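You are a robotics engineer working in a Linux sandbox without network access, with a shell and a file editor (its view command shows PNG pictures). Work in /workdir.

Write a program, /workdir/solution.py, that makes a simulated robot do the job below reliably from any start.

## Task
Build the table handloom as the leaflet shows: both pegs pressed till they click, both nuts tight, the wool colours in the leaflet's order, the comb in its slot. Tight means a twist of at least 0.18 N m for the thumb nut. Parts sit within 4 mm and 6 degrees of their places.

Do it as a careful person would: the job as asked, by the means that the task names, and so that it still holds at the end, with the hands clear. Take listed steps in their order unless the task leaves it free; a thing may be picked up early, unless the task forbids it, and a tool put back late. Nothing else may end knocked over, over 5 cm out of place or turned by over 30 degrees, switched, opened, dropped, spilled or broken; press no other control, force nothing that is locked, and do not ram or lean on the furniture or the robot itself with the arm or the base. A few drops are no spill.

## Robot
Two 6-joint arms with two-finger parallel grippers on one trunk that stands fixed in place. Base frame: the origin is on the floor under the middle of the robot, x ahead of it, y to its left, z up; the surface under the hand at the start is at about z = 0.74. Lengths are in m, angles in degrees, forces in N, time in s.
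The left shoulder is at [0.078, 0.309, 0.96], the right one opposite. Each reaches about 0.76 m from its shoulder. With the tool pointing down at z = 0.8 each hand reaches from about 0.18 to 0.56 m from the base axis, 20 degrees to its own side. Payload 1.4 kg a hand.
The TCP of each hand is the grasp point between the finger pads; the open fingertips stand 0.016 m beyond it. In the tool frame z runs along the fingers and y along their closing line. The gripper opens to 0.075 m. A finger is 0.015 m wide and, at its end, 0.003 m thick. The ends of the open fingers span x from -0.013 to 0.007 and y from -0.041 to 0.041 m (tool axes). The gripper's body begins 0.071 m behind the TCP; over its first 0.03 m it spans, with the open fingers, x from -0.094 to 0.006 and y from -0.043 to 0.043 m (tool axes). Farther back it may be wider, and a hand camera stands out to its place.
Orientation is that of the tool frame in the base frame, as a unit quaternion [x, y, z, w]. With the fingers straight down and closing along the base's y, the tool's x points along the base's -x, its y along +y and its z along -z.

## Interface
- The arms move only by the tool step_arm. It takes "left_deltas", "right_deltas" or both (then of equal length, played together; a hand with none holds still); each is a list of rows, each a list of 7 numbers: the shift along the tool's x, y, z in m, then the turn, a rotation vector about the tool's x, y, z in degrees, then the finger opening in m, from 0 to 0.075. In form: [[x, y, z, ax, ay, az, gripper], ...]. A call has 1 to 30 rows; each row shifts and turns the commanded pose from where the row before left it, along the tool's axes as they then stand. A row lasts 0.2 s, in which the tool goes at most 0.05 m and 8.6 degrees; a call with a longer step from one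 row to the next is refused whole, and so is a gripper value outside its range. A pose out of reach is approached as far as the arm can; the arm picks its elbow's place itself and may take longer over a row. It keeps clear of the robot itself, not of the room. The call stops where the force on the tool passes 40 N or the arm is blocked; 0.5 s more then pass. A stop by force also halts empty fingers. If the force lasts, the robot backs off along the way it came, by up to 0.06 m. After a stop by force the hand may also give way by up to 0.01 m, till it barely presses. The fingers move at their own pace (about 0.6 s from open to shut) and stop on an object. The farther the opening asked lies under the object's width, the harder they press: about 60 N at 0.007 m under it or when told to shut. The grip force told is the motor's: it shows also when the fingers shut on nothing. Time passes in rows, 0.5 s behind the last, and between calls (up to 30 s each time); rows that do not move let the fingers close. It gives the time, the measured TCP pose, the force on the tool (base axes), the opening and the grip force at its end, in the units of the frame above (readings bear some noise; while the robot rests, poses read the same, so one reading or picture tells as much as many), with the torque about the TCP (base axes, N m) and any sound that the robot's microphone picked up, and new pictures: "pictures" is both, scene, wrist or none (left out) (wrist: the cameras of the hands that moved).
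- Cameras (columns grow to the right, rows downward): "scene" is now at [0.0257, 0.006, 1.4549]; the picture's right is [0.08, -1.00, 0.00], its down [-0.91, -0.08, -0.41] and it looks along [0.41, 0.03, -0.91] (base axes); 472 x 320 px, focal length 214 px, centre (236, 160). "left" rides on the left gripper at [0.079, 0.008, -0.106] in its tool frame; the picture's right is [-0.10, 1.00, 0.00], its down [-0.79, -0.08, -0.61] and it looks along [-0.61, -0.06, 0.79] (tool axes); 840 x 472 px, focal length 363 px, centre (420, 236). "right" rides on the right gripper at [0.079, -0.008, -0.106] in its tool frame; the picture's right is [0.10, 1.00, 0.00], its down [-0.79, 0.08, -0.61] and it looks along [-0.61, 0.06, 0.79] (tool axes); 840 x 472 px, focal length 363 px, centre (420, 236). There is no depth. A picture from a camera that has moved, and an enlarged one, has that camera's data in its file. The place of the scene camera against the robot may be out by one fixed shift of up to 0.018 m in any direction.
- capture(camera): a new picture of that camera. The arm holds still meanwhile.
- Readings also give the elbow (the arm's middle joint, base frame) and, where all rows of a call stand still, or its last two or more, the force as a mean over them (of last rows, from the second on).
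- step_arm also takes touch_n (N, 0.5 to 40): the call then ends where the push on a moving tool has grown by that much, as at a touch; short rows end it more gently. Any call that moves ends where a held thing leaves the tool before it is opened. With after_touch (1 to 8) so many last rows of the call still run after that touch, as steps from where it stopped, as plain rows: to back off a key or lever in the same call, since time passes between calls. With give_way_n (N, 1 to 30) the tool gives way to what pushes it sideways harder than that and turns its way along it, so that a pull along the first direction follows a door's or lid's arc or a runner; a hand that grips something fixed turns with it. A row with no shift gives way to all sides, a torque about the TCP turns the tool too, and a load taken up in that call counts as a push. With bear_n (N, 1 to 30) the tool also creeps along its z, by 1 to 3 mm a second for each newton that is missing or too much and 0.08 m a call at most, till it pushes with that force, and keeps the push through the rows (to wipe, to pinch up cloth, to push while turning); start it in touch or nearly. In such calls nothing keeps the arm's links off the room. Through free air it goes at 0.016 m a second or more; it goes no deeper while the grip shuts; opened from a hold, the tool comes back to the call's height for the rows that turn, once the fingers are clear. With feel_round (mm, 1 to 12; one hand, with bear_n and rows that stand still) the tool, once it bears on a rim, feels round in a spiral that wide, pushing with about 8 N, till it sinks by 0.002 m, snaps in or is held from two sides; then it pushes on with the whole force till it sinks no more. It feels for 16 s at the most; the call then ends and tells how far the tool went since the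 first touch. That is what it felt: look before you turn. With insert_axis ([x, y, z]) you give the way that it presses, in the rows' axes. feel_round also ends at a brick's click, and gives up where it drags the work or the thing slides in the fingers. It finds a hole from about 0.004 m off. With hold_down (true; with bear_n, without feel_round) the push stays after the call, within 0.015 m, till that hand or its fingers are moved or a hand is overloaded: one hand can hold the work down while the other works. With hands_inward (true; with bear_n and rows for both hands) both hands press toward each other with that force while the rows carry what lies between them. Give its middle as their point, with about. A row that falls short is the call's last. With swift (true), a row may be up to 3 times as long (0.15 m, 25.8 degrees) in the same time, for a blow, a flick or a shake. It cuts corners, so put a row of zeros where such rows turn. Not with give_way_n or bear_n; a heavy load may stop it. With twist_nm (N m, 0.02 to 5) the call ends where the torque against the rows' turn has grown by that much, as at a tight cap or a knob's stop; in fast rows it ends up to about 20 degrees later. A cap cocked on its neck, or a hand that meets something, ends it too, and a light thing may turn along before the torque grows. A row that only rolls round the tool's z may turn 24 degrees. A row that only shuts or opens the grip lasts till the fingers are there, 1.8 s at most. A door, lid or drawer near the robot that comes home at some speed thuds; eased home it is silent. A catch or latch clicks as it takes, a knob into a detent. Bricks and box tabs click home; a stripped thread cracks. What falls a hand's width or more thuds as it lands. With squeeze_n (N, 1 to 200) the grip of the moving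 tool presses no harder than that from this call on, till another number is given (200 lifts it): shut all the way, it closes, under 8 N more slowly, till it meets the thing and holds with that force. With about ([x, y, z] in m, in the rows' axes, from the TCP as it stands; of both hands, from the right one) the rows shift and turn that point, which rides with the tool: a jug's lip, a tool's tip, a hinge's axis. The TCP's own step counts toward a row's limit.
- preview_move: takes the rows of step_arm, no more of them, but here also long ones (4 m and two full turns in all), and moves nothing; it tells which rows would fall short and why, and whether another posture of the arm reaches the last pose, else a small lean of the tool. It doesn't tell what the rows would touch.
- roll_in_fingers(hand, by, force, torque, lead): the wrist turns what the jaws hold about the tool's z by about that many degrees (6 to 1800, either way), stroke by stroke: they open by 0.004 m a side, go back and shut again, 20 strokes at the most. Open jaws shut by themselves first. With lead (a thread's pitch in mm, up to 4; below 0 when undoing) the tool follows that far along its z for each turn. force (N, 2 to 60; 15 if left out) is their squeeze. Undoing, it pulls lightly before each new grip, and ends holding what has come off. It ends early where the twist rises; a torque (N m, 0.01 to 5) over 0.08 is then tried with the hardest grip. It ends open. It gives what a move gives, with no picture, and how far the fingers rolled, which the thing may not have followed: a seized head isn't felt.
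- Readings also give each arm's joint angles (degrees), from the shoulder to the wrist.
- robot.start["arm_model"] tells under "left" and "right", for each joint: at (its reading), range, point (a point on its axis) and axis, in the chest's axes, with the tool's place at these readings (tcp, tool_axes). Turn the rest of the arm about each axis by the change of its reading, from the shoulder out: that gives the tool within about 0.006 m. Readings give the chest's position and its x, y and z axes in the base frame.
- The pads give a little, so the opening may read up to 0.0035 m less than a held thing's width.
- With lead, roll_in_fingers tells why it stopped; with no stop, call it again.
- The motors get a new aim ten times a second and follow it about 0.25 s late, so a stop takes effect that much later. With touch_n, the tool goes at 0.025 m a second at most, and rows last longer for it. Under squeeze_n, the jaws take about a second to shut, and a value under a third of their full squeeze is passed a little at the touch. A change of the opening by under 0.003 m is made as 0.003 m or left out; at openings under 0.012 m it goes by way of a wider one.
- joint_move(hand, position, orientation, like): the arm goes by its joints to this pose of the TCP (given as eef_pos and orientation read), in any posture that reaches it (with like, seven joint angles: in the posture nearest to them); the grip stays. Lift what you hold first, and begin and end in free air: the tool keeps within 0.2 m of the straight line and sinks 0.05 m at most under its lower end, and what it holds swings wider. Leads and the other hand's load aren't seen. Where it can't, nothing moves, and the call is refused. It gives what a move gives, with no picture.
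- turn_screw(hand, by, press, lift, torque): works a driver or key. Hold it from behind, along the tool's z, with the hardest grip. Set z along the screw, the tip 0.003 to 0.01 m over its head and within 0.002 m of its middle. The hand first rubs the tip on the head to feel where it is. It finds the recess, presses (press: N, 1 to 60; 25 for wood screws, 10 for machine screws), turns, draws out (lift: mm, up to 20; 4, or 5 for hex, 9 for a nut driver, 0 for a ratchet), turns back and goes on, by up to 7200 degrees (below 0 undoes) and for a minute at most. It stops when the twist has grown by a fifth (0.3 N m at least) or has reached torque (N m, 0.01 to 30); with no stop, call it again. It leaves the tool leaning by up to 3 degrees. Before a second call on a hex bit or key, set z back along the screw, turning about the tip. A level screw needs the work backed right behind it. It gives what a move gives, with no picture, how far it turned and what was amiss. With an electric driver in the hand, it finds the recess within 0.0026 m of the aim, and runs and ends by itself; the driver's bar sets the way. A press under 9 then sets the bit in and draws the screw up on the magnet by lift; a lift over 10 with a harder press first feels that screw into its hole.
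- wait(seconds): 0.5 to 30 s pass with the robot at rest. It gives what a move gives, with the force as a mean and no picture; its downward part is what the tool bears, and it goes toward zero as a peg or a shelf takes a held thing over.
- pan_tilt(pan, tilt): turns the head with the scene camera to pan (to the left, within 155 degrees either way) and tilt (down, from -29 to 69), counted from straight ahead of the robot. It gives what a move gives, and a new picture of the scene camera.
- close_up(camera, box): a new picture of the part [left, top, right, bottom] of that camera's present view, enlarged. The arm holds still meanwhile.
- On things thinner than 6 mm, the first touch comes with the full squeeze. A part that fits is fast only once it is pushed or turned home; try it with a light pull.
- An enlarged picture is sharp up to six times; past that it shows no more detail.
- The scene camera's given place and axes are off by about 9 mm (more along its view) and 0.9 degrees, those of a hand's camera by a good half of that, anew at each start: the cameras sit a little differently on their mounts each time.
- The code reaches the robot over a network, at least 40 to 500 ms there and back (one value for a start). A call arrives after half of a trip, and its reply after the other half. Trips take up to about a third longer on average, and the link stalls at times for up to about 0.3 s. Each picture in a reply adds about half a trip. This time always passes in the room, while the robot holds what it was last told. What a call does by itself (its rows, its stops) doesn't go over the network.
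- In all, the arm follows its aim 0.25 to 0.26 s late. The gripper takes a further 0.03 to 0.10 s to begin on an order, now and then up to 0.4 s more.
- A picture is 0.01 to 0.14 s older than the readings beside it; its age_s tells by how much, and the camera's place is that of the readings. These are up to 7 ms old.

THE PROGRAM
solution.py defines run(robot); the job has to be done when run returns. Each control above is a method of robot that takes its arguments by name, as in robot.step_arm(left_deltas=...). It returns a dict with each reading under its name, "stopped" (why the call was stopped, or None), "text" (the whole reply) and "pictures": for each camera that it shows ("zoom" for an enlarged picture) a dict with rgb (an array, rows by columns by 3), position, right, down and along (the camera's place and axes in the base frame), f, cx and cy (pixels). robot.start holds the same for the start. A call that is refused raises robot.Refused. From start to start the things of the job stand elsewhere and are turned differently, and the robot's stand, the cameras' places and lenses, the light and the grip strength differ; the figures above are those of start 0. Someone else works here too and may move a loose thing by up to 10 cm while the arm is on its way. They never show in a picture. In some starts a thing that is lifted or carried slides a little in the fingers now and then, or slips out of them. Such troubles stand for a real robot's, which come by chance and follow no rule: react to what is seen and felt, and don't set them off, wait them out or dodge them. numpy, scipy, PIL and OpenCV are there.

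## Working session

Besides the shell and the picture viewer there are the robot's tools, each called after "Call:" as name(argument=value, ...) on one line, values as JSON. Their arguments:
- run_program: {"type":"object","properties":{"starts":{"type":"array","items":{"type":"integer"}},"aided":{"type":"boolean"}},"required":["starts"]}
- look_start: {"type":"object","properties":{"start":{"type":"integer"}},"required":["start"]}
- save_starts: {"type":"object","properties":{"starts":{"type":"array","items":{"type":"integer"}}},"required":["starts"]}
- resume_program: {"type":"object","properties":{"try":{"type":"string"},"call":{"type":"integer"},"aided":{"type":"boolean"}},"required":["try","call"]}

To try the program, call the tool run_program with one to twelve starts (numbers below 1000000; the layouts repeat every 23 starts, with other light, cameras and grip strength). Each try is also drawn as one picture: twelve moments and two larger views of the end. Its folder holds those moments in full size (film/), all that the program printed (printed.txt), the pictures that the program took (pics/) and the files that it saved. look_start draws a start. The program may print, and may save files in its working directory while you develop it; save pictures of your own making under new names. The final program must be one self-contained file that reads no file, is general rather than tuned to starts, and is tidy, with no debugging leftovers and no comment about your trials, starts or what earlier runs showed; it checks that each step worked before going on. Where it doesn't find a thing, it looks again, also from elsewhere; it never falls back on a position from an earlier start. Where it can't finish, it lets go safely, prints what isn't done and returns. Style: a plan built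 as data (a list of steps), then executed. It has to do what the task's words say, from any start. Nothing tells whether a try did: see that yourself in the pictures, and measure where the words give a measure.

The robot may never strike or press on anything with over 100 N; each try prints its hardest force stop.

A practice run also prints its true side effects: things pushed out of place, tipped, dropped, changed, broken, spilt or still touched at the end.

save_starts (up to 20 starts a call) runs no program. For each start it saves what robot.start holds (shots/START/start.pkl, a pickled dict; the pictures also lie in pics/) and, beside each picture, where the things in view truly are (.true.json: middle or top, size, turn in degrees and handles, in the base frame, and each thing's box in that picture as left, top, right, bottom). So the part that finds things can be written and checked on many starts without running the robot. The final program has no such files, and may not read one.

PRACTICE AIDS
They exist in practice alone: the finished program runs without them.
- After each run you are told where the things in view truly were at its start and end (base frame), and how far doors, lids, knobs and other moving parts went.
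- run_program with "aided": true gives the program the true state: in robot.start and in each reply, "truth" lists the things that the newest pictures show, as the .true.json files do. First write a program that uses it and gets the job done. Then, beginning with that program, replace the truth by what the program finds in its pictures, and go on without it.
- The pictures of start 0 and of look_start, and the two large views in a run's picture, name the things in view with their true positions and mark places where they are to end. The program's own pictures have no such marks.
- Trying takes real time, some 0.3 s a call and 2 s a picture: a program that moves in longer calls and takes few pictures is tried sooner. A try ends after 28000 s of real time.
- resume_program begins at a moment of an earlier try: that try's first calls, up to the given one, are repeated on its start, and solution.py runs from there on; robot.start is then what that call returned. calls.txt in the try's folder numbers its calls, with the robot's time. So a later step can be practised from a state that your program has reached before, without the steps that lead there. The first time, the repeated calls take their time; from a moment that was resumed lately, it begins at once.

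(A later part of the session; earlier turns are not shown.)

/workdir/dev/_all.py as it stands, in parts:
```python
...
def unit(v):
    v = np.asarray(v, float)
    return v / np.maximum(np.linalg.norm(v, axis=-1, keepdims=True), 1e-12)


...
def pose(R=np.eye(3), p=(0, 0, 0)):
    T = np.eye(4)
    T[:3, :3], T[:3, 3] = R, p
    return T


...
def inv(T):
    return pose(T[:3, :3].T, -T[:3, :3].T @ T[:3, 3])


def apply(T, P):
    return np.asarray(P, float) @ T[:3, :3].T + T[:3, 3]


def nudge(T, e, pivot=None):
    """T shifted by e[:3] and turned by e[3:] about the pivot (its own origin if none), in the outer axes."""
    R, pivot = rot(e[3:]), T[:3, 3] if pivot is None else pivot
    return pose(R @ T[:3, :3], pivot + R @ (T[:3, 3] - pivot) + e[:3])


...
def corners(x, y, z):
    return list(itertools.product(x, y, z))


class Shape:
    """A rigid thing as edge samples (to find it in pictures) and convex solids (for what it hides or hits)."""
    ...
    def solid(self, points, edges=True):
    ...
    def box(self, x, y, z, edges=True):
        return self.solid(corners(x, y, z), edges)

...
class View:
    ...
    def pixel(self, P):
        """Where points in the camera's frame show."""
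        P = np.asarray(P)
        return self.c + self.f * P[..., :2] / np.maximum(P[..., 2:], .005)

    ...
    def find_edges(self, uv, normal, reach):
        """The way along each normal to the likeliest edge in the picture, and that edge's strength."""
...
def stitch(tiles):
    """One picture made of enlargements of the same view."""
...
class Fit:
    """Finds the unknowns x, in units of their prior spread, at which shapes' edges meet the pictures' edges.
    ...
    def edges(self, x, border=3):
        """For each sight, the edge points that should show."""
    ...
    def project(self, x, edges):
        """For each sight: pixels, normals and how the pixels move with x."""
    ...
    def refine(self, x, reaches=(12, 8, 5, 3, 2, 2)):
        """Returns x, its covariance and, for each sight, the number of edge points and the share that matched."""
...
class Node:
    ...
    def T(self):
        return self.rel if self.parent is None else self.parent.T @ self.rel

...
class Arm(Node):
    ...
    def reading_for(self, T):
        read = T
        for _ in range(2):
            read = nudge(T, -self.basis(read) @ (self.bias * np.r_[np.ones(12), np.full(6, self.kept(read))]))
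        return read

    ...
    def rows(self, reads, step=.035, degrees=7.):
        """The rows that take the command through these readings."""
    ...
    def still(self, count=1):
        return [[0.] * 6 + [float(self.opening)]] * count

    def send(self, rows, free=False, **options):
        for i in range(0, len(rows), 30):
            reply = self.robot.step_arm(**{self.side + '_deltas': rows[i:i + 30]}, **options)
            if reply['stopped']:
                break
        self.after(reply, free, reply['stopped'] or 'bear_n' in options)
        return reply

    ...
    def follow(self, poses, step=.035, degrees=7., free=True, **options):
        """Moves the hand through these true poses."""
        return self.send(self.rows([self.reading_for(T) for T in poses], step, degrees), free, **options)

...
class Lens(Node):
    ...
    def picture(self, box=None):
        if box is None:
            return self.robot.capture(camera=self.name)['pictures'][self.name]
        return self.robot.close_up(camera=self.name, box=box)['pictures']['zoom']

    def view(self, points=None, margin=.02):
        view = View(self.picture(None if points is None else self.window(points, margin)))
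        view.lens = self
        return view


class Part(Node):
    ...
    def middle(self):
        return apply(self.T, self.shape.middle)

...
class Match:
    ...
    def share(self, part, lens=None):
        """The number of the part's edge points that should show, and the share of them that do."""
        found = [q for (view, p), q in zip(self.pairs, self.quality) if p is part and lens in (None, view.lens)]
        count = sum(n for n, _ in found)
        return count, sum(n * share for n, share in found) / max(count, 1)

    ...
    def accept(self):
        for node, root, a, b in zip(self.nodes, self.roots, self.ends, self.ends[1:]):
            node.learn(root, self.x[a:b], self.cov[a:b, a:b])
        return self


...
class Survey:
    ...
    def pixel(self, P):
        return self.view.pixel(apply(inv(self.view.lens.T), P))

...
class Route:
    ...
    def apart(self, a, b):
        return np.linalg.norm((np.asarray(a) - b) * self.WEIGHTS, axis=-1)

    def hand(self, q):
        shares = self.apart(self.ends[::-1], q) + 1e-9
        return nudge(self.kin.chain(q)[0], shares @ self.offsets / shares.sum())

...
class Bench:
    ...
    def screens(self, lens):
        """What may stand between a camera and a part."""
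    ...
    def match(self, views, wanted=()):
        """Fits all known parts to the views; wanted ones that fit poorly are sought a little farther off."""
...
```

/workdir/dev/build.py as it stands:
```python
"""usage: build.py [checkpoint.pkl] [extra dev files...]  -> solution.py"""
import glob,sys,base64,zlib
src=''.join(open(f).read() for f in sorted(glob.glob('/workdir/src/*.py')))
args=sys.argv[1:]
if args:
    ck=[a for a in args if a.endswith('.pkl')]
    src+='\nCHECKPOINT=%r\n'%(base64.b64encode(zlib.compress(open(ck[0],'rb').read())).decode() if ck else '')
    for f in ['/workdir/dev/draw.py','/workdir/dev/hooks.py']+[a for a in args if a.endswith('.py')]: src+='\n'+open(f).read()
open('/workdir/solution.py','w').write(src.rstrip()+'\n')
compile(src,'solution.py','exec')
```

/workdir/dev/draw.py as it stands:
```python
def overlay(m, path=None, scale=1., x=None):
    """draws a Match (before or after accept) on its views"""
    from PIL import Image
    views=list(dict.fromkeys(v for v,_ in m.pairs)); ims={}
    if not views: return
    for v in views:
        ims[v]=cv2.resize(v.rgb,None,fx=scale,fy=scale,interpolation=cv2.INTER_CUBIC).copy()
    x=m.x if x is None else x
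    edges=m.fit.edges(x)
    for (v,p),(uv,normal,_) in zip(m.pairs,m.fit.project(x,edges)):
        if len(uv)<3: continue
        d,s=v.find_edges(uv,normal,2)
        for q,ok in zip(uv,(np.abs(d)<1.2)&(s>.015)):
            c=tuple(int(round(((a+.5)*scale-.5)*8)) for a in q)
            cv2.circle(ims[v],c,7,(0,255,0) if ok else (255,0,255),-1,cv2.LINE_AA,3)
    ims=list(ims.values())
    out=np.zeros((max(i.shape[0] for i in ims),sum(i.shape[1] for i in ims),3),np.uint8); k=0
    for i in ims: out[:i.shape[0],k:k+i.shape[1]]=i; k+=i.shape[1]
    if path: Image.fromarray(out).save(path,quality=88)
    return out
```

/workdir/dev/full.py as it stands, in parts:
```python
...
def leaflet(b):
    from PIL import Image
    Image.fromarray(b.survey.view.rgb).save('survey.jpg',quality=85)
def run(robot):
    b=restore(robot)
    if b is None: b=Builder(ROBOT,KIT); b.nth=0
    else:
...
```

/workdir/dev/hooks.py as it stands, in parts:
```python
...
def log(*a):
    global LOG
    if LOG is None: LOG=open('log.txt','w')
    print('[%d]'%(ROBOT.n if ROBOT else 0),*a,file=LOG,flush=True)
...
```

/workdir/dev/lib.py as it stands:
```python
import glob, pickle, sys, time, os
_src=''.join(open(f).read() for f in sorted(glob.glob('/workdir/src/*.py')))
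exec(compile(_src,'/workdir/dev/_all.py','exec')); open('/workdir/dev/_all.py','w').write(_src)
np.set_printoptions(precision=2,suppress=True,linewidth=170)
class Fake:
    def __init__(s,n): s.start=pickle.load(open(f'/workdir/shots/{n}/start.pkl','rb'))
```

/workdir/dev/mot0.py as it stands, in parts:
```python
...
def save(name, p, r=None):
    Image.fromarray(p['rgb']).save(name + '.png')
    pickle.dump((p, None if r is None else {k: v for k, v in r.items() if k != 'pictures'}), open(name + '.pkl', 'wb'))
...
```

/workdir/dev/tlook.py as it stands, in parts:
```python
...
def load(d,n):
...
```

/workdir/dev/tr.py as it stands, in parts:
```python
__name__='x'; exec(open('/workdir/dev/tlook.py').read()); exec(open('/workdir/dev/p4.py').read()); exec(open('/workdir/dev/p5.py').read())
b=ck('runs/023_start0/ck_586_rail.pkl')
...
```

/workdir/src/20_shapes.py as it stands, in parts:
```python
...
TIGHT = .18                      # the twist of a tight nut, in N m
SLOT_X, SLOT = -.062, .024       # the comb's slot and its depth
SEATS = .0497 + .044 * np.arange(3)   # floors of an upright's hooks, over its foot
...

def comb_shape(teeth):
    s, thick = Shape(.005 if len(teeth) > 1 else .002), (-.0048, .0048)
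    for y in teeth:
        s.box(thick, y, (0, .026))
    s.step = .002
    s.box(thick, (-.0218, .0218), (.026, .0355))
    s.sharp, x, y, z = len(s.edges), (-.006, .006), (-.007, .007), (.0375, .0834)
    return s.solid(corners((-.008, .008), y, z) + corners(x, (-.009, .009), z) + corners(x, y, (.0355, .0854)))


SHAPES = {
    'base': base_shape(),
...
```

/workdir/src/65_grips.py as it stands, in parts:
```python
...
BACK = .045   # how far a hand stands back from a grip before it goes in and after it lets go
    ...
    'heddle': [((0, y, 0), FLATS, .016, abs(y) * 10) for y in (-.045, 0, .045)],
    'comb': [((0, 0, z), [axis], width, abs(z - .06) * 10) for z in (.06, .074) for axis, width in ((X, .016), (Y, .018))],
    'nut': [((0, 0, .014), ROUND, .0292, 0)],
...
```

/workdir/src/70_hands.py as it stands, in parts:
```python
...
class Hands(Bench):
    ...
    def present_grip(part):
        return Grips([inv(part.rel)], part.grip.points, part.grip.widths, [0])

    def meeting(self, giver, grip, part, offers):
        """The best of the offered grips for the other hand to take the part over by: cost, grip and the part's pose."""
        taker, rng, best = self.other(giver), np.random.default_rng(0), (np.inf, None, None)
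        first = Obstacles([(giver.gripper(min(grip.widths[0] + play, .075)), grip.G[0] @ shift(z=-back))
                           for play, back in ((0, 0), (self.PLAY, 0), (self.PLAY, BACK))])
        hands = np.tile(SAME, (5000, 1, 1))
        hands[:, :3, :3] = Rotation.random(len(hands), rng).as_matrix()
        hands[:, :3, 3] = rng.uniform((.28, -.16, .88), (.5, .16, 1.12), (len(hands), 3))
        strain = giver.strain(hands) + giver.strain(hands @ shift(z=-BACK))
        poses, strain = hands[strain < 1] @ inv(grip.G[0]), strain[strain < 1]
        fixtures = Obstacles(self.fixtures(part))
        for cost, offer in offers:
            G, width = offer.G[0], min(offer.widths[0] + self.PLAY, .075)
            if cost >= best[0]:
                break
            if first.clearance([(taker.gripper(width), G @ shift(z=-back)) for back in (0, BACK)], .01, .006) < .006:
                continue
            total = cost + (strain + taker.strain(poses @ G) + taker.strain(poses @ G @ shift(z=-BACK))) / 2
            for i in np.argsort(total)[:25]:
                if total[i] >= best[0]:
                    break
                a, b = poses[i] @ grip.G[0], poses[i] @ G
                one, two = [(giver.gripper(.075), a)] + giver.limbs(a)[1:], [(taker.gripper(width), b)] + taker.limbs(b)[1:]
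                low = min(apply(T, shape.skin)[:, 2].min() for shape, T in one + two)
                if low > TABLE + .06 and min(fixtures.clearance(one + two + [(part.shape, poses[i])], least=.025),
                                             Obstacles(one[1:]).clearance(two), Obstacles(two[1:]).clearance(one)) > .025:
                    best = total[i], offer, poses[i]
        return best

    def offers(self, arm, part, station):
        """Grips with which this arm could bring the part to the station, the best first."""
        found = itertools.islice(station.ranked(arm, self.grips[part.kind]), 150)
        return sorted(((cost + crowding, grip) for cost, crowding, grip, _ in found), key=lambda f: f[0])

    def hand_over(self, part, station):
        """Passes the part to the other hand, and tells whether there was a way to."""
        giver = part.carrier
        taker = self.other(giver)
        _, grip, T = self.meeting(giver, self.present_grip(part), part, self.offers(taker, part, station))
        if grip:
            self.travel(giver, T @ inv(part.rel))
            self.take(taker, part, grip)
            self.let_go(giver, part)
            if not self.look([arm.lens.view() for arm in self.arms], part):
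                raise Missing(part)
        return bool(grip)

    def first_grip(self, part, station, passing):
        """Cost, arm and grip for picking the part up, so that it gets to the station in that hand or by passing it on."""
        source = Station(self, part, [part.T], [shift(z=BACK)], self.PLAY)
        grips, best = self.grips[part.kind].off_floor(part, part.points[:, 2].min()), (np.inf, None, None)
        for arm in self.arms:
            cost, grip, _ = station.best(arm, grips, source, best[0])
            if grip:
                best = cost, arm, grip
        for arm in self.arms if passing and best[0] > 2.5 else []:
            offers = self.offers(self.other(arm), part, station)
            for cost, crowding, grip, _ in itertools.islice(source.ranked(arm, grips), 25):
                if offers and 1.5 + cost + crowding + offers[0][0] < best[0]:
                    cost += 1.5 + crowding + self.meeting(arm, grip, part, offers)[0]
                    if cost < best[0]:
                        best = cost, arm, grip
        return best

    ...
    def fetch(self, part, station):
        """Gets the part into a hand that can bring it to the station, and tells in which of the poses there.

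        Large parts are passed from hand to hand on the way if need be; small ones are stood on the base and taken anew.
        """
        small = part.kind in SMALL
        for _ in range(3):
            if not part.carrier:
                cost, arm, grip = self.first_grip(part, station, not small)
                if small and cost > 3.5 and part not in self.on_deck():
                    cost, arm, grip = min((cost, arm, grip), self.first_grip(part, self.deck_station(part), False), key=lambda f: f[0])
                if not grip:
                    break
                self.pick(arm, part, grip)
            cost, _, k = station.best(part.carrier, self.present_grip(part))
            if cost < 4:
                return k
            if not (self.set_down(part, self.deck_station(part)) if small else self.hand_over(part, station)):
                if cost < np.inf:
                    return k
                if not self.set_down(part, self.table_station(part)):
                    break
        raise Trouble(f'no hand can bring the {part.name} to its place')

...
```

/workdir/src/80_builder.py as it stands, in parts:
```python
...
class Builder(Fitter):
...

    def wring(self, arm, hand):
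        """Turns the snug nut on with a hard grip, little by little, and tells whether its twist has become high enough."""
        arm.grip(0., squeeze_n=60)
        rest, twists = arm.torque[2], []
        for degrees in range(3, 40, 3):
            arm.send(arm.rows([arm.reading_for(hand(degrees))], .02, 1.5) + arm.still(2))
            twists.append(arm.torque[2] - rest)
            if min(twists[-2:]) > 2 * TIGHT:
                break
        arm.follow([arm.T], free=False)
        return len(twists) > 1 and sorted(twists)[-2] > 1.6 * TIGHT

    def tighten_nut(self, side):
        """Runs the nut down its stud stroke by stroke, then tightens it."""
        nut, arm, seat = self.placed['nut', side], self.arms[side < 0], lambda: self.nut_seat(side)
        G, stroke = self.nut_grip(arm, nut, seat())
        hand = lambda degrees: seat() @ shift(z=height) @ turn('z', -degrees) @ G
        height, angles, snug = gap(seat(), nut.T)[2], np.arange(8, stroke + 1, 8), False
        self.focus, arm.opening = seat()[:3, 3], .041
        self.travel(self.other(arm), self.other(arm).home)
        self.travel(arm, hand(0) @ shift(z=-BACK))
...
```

View /workdir/v/a.jpg

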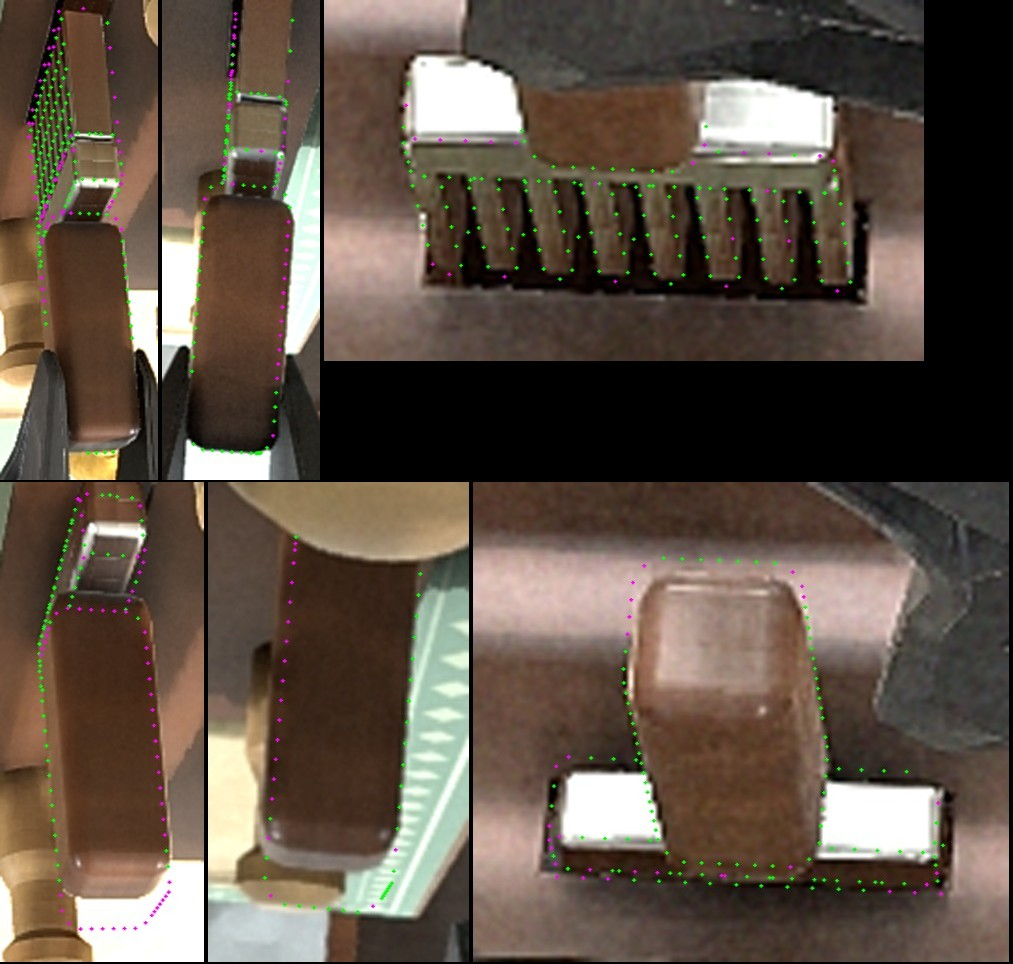

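```bash
cd /workdir && cat > dev/fitcomb.py <<'EOF'
__name__='x'; exec(open('/workdir/dev/tlook.py').read())
import re
def shape(p):
    t,ts,w,z1,z2,hx,hy,c,tw,top,ty=np.array(p)/1000
    s=Shape(.005)
    for y in np.linspace(-ty,ty,8): s.box((-t,t),(y-tw,y+tw),(0,z1))
    s.step=.002; s.box((-ts,ts),(-w,w),(z1,z2))
    s.sharp,x,y,z=len(s.edges),(-hx+c,hx-c),(-hy+c,hy-c),(z2+c,top-c)
    return s.solid(corners((-hx,hx),y,z)+corners(x,(-hy,hy),z)+corners(x,y,(z2,top)))
cases=[]
for d in ('runs/027_start0','runs/027_start1'):
    for l in open(d+'/log.txt'):
        m=re.match(r'\[\d+\] look (\d+) .*OK.*comb=(\d+)',l)
        if m and int(m[1])>1284 and int(m[2])>110: cases.append((d,int(m[1])))
print(cases)
data=[]
for d,n in cases[:-1]:
    b,views=load(d,n); m=b.match(views); comb=[p for p in b.parts if p.kind=='comb'][0]
    if not comb.carrier and comb.parent is not None: continue
    m.accept(); data.append((b,[v for v in views if m.share(comb,v.lens)[0]>50],comb))
def cost(p):
    s=shape(p); out=[]
    for b,views,comb in data:
        comb.shape=s
        for v in views:
            t=Part('comb',shape=s); T=inv(v.lens.T)@comb.T
            f=Fit([(v,s,0)],lambda x:[nudge(T,x*np.r_[.001,.001,.002,.01,.01,.01])],6,lambda x:[[(sh,inv(v.lens.T)@n.T@U,mg) for n,sh,U,mg in b.screens(v.lens) if isinstance(n,Arm)]])
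            x,_,q=f.refine(np.zeros(6),(4,3,2))
            (uv,nm,_),=f.project(x,f.edges(x)); d,st=v.find_edges(uv,nm,4)
            out.append(np.mean(np.exp(-(d/1.2)**2)*(st>.015)))
    return np.mean(out)
p=np.array([4.2,4.2,21.8,26,35.5,9,9,2,1.5,85.2,20.5]); best=cost(p); print(len(data),best,'old',cost([4.8,4.8,21.8,26,35.5,8,9,2,1.5,85.4,20.5]),flush=True)
for step in (.4,.2):
    for i in range(len(p)):
        for sg in (1,-1):
            moved=False
            while True:
                q=p.copy(); q[i]+=sg*step; c=cost(q)
                if c<=best+.0005: break
                p,best,moved=q,c,True
            if moved: break
    print(step,best,p,flush=True)
EOF
time python dev/fitcomb.py
```

```text
[('runs/027_start0', 1289), ('runs/027_start0', 1291), ('runs/027_start0', 1319), ('runs/027_start0', 1328), ('runs/027_start0', 1332), ('runs/027_start0', 1335), ('runs/027_start0', 1340), ('runs/027_start0', 1349), ('runs/027_start0', 1358), ('runs/027_start0', 1362), ('runs/027_start0', 1381), ('runs/027_start1', 1304), ('runs/027_start1', 1306), ('runs/027_start1', 1328), ('runs/027_start1', 1348), ('runs/027_start1', 1364), ('runs/027_start1', 1377), ('runs/027_start1', 1382), ('runs/027_start1', 1392), ('runs/027_start1', 1396), ('runs/027_start1', 1399), ('runs/027_start1', 1404), ('runs/027_start1', 1408), ('runs/027_start1', 1419)]
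22 0.6826253434151168 old 0.6822375194245354
0.4 0.7222145743039668 [ 4.2  4.6 21.8 26.4 35.5  8.6  8.6  2.8  1.5 84.8 20.5]
0.2 0.7349812067072719 [ 4.   4.6 21.8 26.4 35.5  8.8  8.8  3.2  1.5 84.8 20.5]
real	1m6.354s
user	1m14.411s
sys	0m0.401s
```

```bash
cd /workdir && python - <<'EOF'
s=open('dev/fitcomb.py').read()
s=s.replace("""    s.sharp,x,y,z=len(s.edges),(-hx+c,hx-c),(-hy+c,hy-c),(z2+c,top-c)
    return s.solid(corners((-hx,hx),y,z)+corners(x,(-hy,hy),z)+corners(x,y,(z2,top)))""","""    s.sharp=len(s.edges)
    ways=unit([w for w in itertools.product((-1,0,1),repeat=3) if any(w)])
    return s.solid(np.reshape(np.array(corners((c-hx,hx-c),(c-hy,hy-c),(z2+c,top-c)))[:,None]+c*ways,(-1,3)))""")
s=s.replace("p=np.array([4.2,4.2,21.8,26,35.5,9,9,2,1.5,85.2,20.5])","p=np.array([4.,4.6,21.8,26.4,35.5,9,9,3.5,1.5,85,20.5])")
open('dev/fitcomb.py','w').write(s)
EOF
time python dev/fitcomb.py | tail -3;  W=190 ./lg 027_start0 1284 1430 | grep -E 'offset|pinch|confirm'
```

```text
22 0.720501635015701 old 0.6757375931513565
0.4 0.7284348600510355 [ 4.   4.6 21.8 26.4 35.9  9.   8.6  3.5  1.5 85.  20.5]
0.2 0.74294588506181 [ 4.   4.8 21.4 26.4 35.9  9.   8.8  3.7  1.5 85.  20.5]
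[1284]    confirm ('bobbin', 5) True [ 0.4  0.3 -0.1  0.1 -0.1 -0.1]
[1296]    pinch left comb tilt 30 width 17.4 of 18.0
[1315]    pinch right comb tilt 70 width 17.1 of 18.0
[1328]    offset comb [-1.5 -1.  50.3  0.1  2.2  0.8]
[1332]    offset comb [ 0.5 -1.  34.5  0.2  0.3  0.3]
[1335]    offset comb [ 0.1 -1.  34.5  0.2  0.6  0.5]
[1340]    offset comb [ 1.1 -0.1 28.  -0.  -0.9  0. ]
[1349]    offset comb [-2.8 -0.1 25.6 -0.3  0.3  0.1]
[1358]    offset comb [ 1.1  1.1 27.7  0.3 -0.8 -0. ]
[1362]    offset comb [ 1.3  1.  21.4 -0.  -2.6 -0.4]
[1366]    offset comb [-0.5 -1.1 21.1 -0.   0.5 -0.3]
[1370]    offset comb [-0.2 -1.  18.6 -0.   0.5  0.4]
[1375]    offset comb [ 1.8 -0.7 -1.8  0.  -1.2 -0.2]
[1381]    confirm ('comb', 0) True [ 0.7 -0.4  2.4  0.2  0.1  0.3]
real	1m4.306s
user	1m12.521s
sys	0m0.422s
```

```bash
cd /workdir && python - <<'EOF'
s=open('src/20_shapes.py').read()
a=s.index('def comb_shape'); b=s.index('SHAPES = {')
s=s[:a]+'''def comb_shape(teeth):
    s = Shape(.005 if len(teeth) > 1 else .002)
    for y in teeth:
        s.box((-.004, .004), y, (0, .0264))
    s.step = .002
    s.box((-.0047, .0047), (-.0216, .0216), (.0264, .0358))
    s.sharp, rounding = len(s.edges), .0036 * unit([way for way in corners(*[(-1, 0, 1)] * 3) if any(way)])
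    return s.solid([p + way for p in corners((-.0054, .0054), (-.0053, .0053), (.0394, .0814)) for way in rounding])


'''+s[b:]
s=s.replace("SLOT_X, SLOT = -.062, .024 ","SLOT_X, SLOT = -.062, .029 ")
open('src/20_shapes.py','w').write(s)
s=open('src/65_grips.py').read()
s=s.replace("'comb': [((0, 0, z), [axis], width, abs(z - .06) * 10) for z in (.06, .074) for axis, width in ((X, .016), (Y, .018))],","'comb': [((0, 0, z), [X, Y], .018, abs(z - .06) * 10) for z in (.046, .06, .074)],")
open('src/65_grips.py','w').write(s)
s=open('src/70_hands.py').read()
s=s.replace('''    def meeting(self, giver, grip, part, offers):
        """The best of the offered grips for the other hand to take the part over by: cost, grip and the part's pose."""''','''    def meeting(self, giver, grip, part, offers, space):
        """The best of the offered grips for the other hand to take the part over by: cost, grip and the part's pose.

        The two hands' fingers stay that much space apart.
        """''')
s=s.replace("for back in (0, BACK)], .01, .006) < .006:","for back in (0, BACK)], .01, space) < space:")
s=s.replace('''        _, grip, T = self.meeting(giver, self.present_grip(part), part, self.offers(taker, part, station))
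''','''        offers = self.offers(taker, part, station)
        _, grip, T = min((self.meeting(giver, self.present_grip(part), part, [(cost + extra, grip) for cost, grip in offers], space)
                          for space, extra in ((.007, 0), (.004, 1))), key=lambda found: found[0])
''')
s=s.replace("self.meeting(arm, grip, part, offers)[0]","self.meeting(arm, grip, part, offers, .008)[0]")
s=s.replace('''        for _ in range(3):
            if not part.carrier:''','''        for moves_left in range(3, -1, -1):
            if not part.carrier:''')
s=s.replace('''            if cost < 4:
                return k
            if not (self.set_down''','''            if cost < 4:
                return k
            if not moves_left:
                break
            if not (self.set_down''')
open('src/70_hands.py','w').write(s)
s=open('src/80_builder.py').read()
a=s.index('    def wring('); b=s.index('    def tighten_nut(')
s=s[:a]+'''    def wring(self, arm, hand):
        """Turns the snug nut on with a hard grip, little by little, and tells whether its twist has become high enough.

        Twists count from the first one, which is mostly the joints' friction.
        """
        arm.grip(0., squeeze_n=60)
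        twists = []
        for degrees in range(3, 52, 3):
            arm.send(arm.rows([arm.reading_for(hand(degrees))], .02, 1.5) + arm.still(2))
            twists.append(arm.torque[2])
            if min(twists[-2:]) - twists[0] > 1.7 * TIGHT:
                break
        arm.follow([arm.T], free=False)
        return sorted(twists)[-2] - twists[0] > 1.25 * TIGHT

'''+s[b:]
open('src/80_builder.py','w').write(s)
EOF
(OMP_NUM_THREADS=1 python dev/dry.py 1 3 6 > /tmp/a.txt 2>&1 &  OMP_NUM_THREADS=1 python dev/dry.py 7 9 11 > /tmp/b.txt 2>&1; wait); cat /tmp/a.txt /tmp/b.txt | sed 's/| peg.*| com/ ... com/'; ls runs/027_start0/pics | head -20; grep -c . runs/027_start0/calls.txt; grep -n "close_up" runs/00[3-8]*/calls.txt | head -5; ls v pics
```

```text
1 42s bas:l0 r19 375,54 | upr:l9 r60 @49 w22 | upr:l29 r51 @10 w31  ... com:l19 r73 @50 w25
3 36s bas:l19 r30 399,0 | upr:l19 r60 @40 w25 | upr:l29 r51 @9 w31 | peg:r0 @0 w25 | peg:r0 @0 w37 | rod:r10 @45 w31 | rod:r10 @45 w31 | rod:r20 @20 w25 | rai:l30 @29 w22 | nut:l40 @39 w25 | nut:10/96 | nut:l19 @19 w31 | nut:9/96 | bob:r39 @39 w25 | bob:r39 @40 w31 | bob:r40 @39 w31 | bob:r39 @39 w32 | bob:r29 @29 w25 | bob:r29 @29 w26 | 
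   FAILED ('slot_comb',) [] no hand can bring the comb to its place
6 41s bas:l9 r39 375,83 | upr:l9 r60 @50 w25 | upr:l29 r51 @10 w31  ... com:l19 r73 @49 w25
7 38s bas:l29 r10 375,-23 | upr:l20 r82 @29 w25 | upr:l30 r51 @9 w31  ... com:l19 r73 @50 w25
9 38s bas:l9 r19 375,14 | upr:l9 r82 @40 w25 | upr:l29 r51 @9 w31  ... com:l19 r73 @50 w25
11 49s bas:l19 r39 399,33 | upr:l19 r87 @50 w25 | upr:l29 r51 @9 w31  ... com:l20 r77 @30 w25
000_left.json
000_left.png
000_right.json
000_right.png
000_scene.json
000_scene.png
004_scene.json
004_scene.png
005_zoom.json
005_zoom.png
006_zoom.json
006_zoom.png
007_zoom.json
007_zoom.png
008_zoom.json
008_zoom.png
009_zoom.json
009_zoom.png
010_zoom.json
010_zoom.png
1386
runs/003_start0/calls.txt:2:2 1.8 s close_up
runs/003_start0/calls.txt:3:3 2.2 s close_up
runs/003_start0/calls.txt:4:4 2.6 s close_up
runs/003_start0/calls.txt:5:5 3.0 s close_up
runs/003_start0/calls.txt:6:6 3.4 s close_up
pics:

v:
a.jpg
a.png
a1.jpg
a2.jpg
b.png
d1.txt
d2.txt
lf.png
lf00.png
lf01.png
lf02.png
lf03.png
lf04.png
lf05.png
lf06.png
lf07.png
lf08.png
lf09.png
lf10.png
lf11.png
m0.png
m1.png
m10.png
m11.png
m2.png
m3.png
m4.png
m5.png
m6.png
m7.png
m8.png
m9.png
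o0.png
o014.jpg
o015.jpg
o016.jpg
o017.jpg
o023.jpg
o024.jpg
o025.jpg
o026.jpg
o029.jpg
o030.jpg
o031.jpg
o032.jpg
o033.jpg
o034.jpg
o035.jpg
o036.jpg
o038.jpg
o039.jpg
o040.jpg
o041.jpg
o042.jpg
o043.jpg
o044.jpg
o045.jpg
o1.png
o10.png
o11.png
o2.png
o3.png
o4.png
o4_0.png
o4_1.png
o5.png
o6.png
o7.png
o8.png
o8_0.png
o8_1.png
o9.png
o_l0.png
o_l0z.png
o_l1.png
o_l1z.png
o_l2.png
o_l2z.png
o_l3z.png
o_l4z.png
o_l5.png
o_l5z.png
o_la.png
o_lb.png
o_lc.png
o_r0.png
o_r0z.png
o_r1z.png
o_r2.png
o_r2z.png
o_ra.png
o_s1.png
o_s2.png
o_s3.png
o_s4.png
o_s5.png
o_s6.png
o_s7.png
```

```bash
cd /workdir && python - <<'EOF'
s=open('src/65_grips.py').read()
s=s.replace("'comb': [((0, 0, z), [X, Y], .018, abs(z - .06) * 10) for z in (.046, .06, .074)],","'comb': [((0, 0, z), [X, Y], .018, abs(z - .06) * 10) for z in (.046, .06, .074)] + [((0, 0, .03), [Y], .0435, 0)],")
open('src/65_grips.py','w').write(s)
EOF
(OMP_NUM_THREADS=1 python dev/dry.py 1 3 6 0 4 8 > /tmp/a.txt 2>&1 &  OMP_NUM_THREADS=1 python dev/dry.py 7 9 11 2 5 10 > /tmp/b.txt 2>&1; wait); cat /tmp/a.txt /tmp/b.txt | sed 's/| peg.*| com/ ... com/'; python - <<'EOF'
from PIL import Image
for n in ('003_zoom','004_zoom','005_zoom','002_zoom','006_zoom'):
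    try: print(n,Image.open(f'/workdir/runs/003_start0/pics/{n}.png').size)
    except Exception as e: print(n,'-')
print(Image.open('/workdir/v/lf.png').size,Image.open('/workdir/v/lf00.png').size)
EOF
```

```text
1 38s bas:l0 r19 375,54 | upr:l9 r60 @49 w22 | upr:l29 r51 @10 w31  ... com:l0 r79 @9 w37
3 38s bas:l19 r30 399,0 | upr:l19 r60 @40 w25 | upr:l29 r51 @9 w31  ... com:l0 r79 @10 w37
6 42s bas:l9 r39 375,83 | upr:l9 r60 @50 w25 | upr:l29 r51 @10 w31  ... com:l0 r79 @9 w37
0 40s bas:l10 r19 375,17 | upr:l19 r60 @40 w25 | upr:l29 r51 @10 w31  ... com:l0 r79 @9 w37
4 34s bas:l19 r29 375,12 | upr:l19 r60 @40 w25 | upr:l30 r51 @10 w31  ... com:l0 r79 @10 w38
8 37s bas:l9 r39 375,63 | upr:l9 r60 @50 w25 | upr:l29 r51 @10 w31  ... com:l0 r79 @9 w37
7 35s bas:l29 r10 375,-23 | upr:l20 r82 @29 w25 | upr:l30 r51 @9 w31  ... com:l0 r79 @10 w38
9 38s bas:l9 r19 375,14 | upr:l9 r82 @40 w25 | upr:l29 r51 @9 w31  ... com:l0 r79 @9 w37
11 51s bas:l19 r39 399,33 | upr:l19 r87 @50 w25 | upr:l29 r51 @9 w31  ... com:l0 r79 @9 w37
2 38s bas:l19 r19 375,0 | upr:l9 r82 @40 w25 | upr:l9 r68 @0 w37  ... com:l0 r79 @9 w37
5 33s bas:l19 r19 402,0 | upr:l19 r60 @40 w25 | upr:l30 r51 @10 w31  ... com:l0 r79 @9 w38
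10 37s bas:l9 r30 375,14 | upr:l9 r82 @40 w25 | upr:l30 r51 @10 w31  ... com:l0 r79 @9 w37
003_zoom (472, 320)
004_zoom (472, 320)
005_zoom (472, 320)
002_zoom (472, 320)
006_zoom (472, 320)
(1664, 858) (320, 220)
```

View /workdir/runs/003_start0/pics/002_zoom.png

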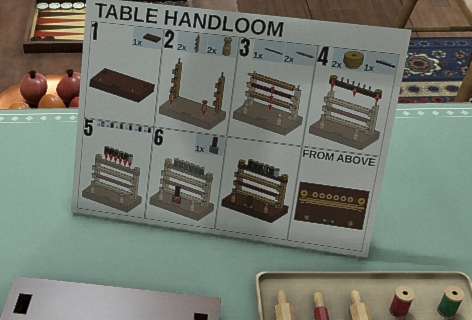

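```bash
cd /workdir && python - <<'EOF'
from PIL import Image
im=Image.open('/workdir/v/lf.png'); im.resize((1248,643),Image.LANCZOS).save('/workdir/v/a.jpg',quality=90)
EOF
python dev/build.py dev/full.py
```

```text
(no output)
```

View /workdir/v/a.jpg

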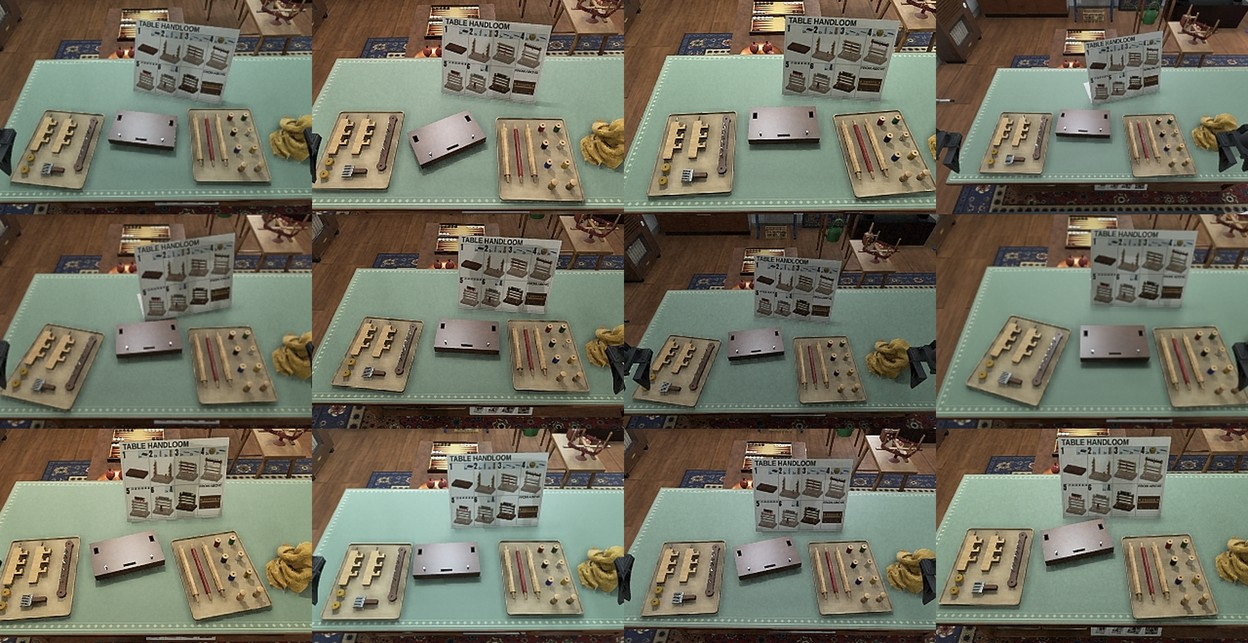

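```bash
cd /workdir && python - <<'EOF'
s=open('dev/full.py').read()
s=s.replace("""    Image.fromarray(b.survey.view.rgb).save('survey.jpg',quality=85)
""","""    Image.fromarray(b.survey.view.rgb).save('survey.jpg',quality=85)
    u,v=b.head.frame.pixel(apply(inv(b.head.T),(.74,b.base.middle[1]-.13,.8)))
    Image.fromarray(stitch([b.head.picture([float(a) for a in (u+k*84-85,v-30,u+k*84,v+27.6)]) for k in (0,1)])['rgb']).save('leaflet.png')
""")
open('dev/full.py','w').write(s)
EOF
python dev/build.py dev/full.py; rm -rf runs/026_*
```

```text
(no output)
```

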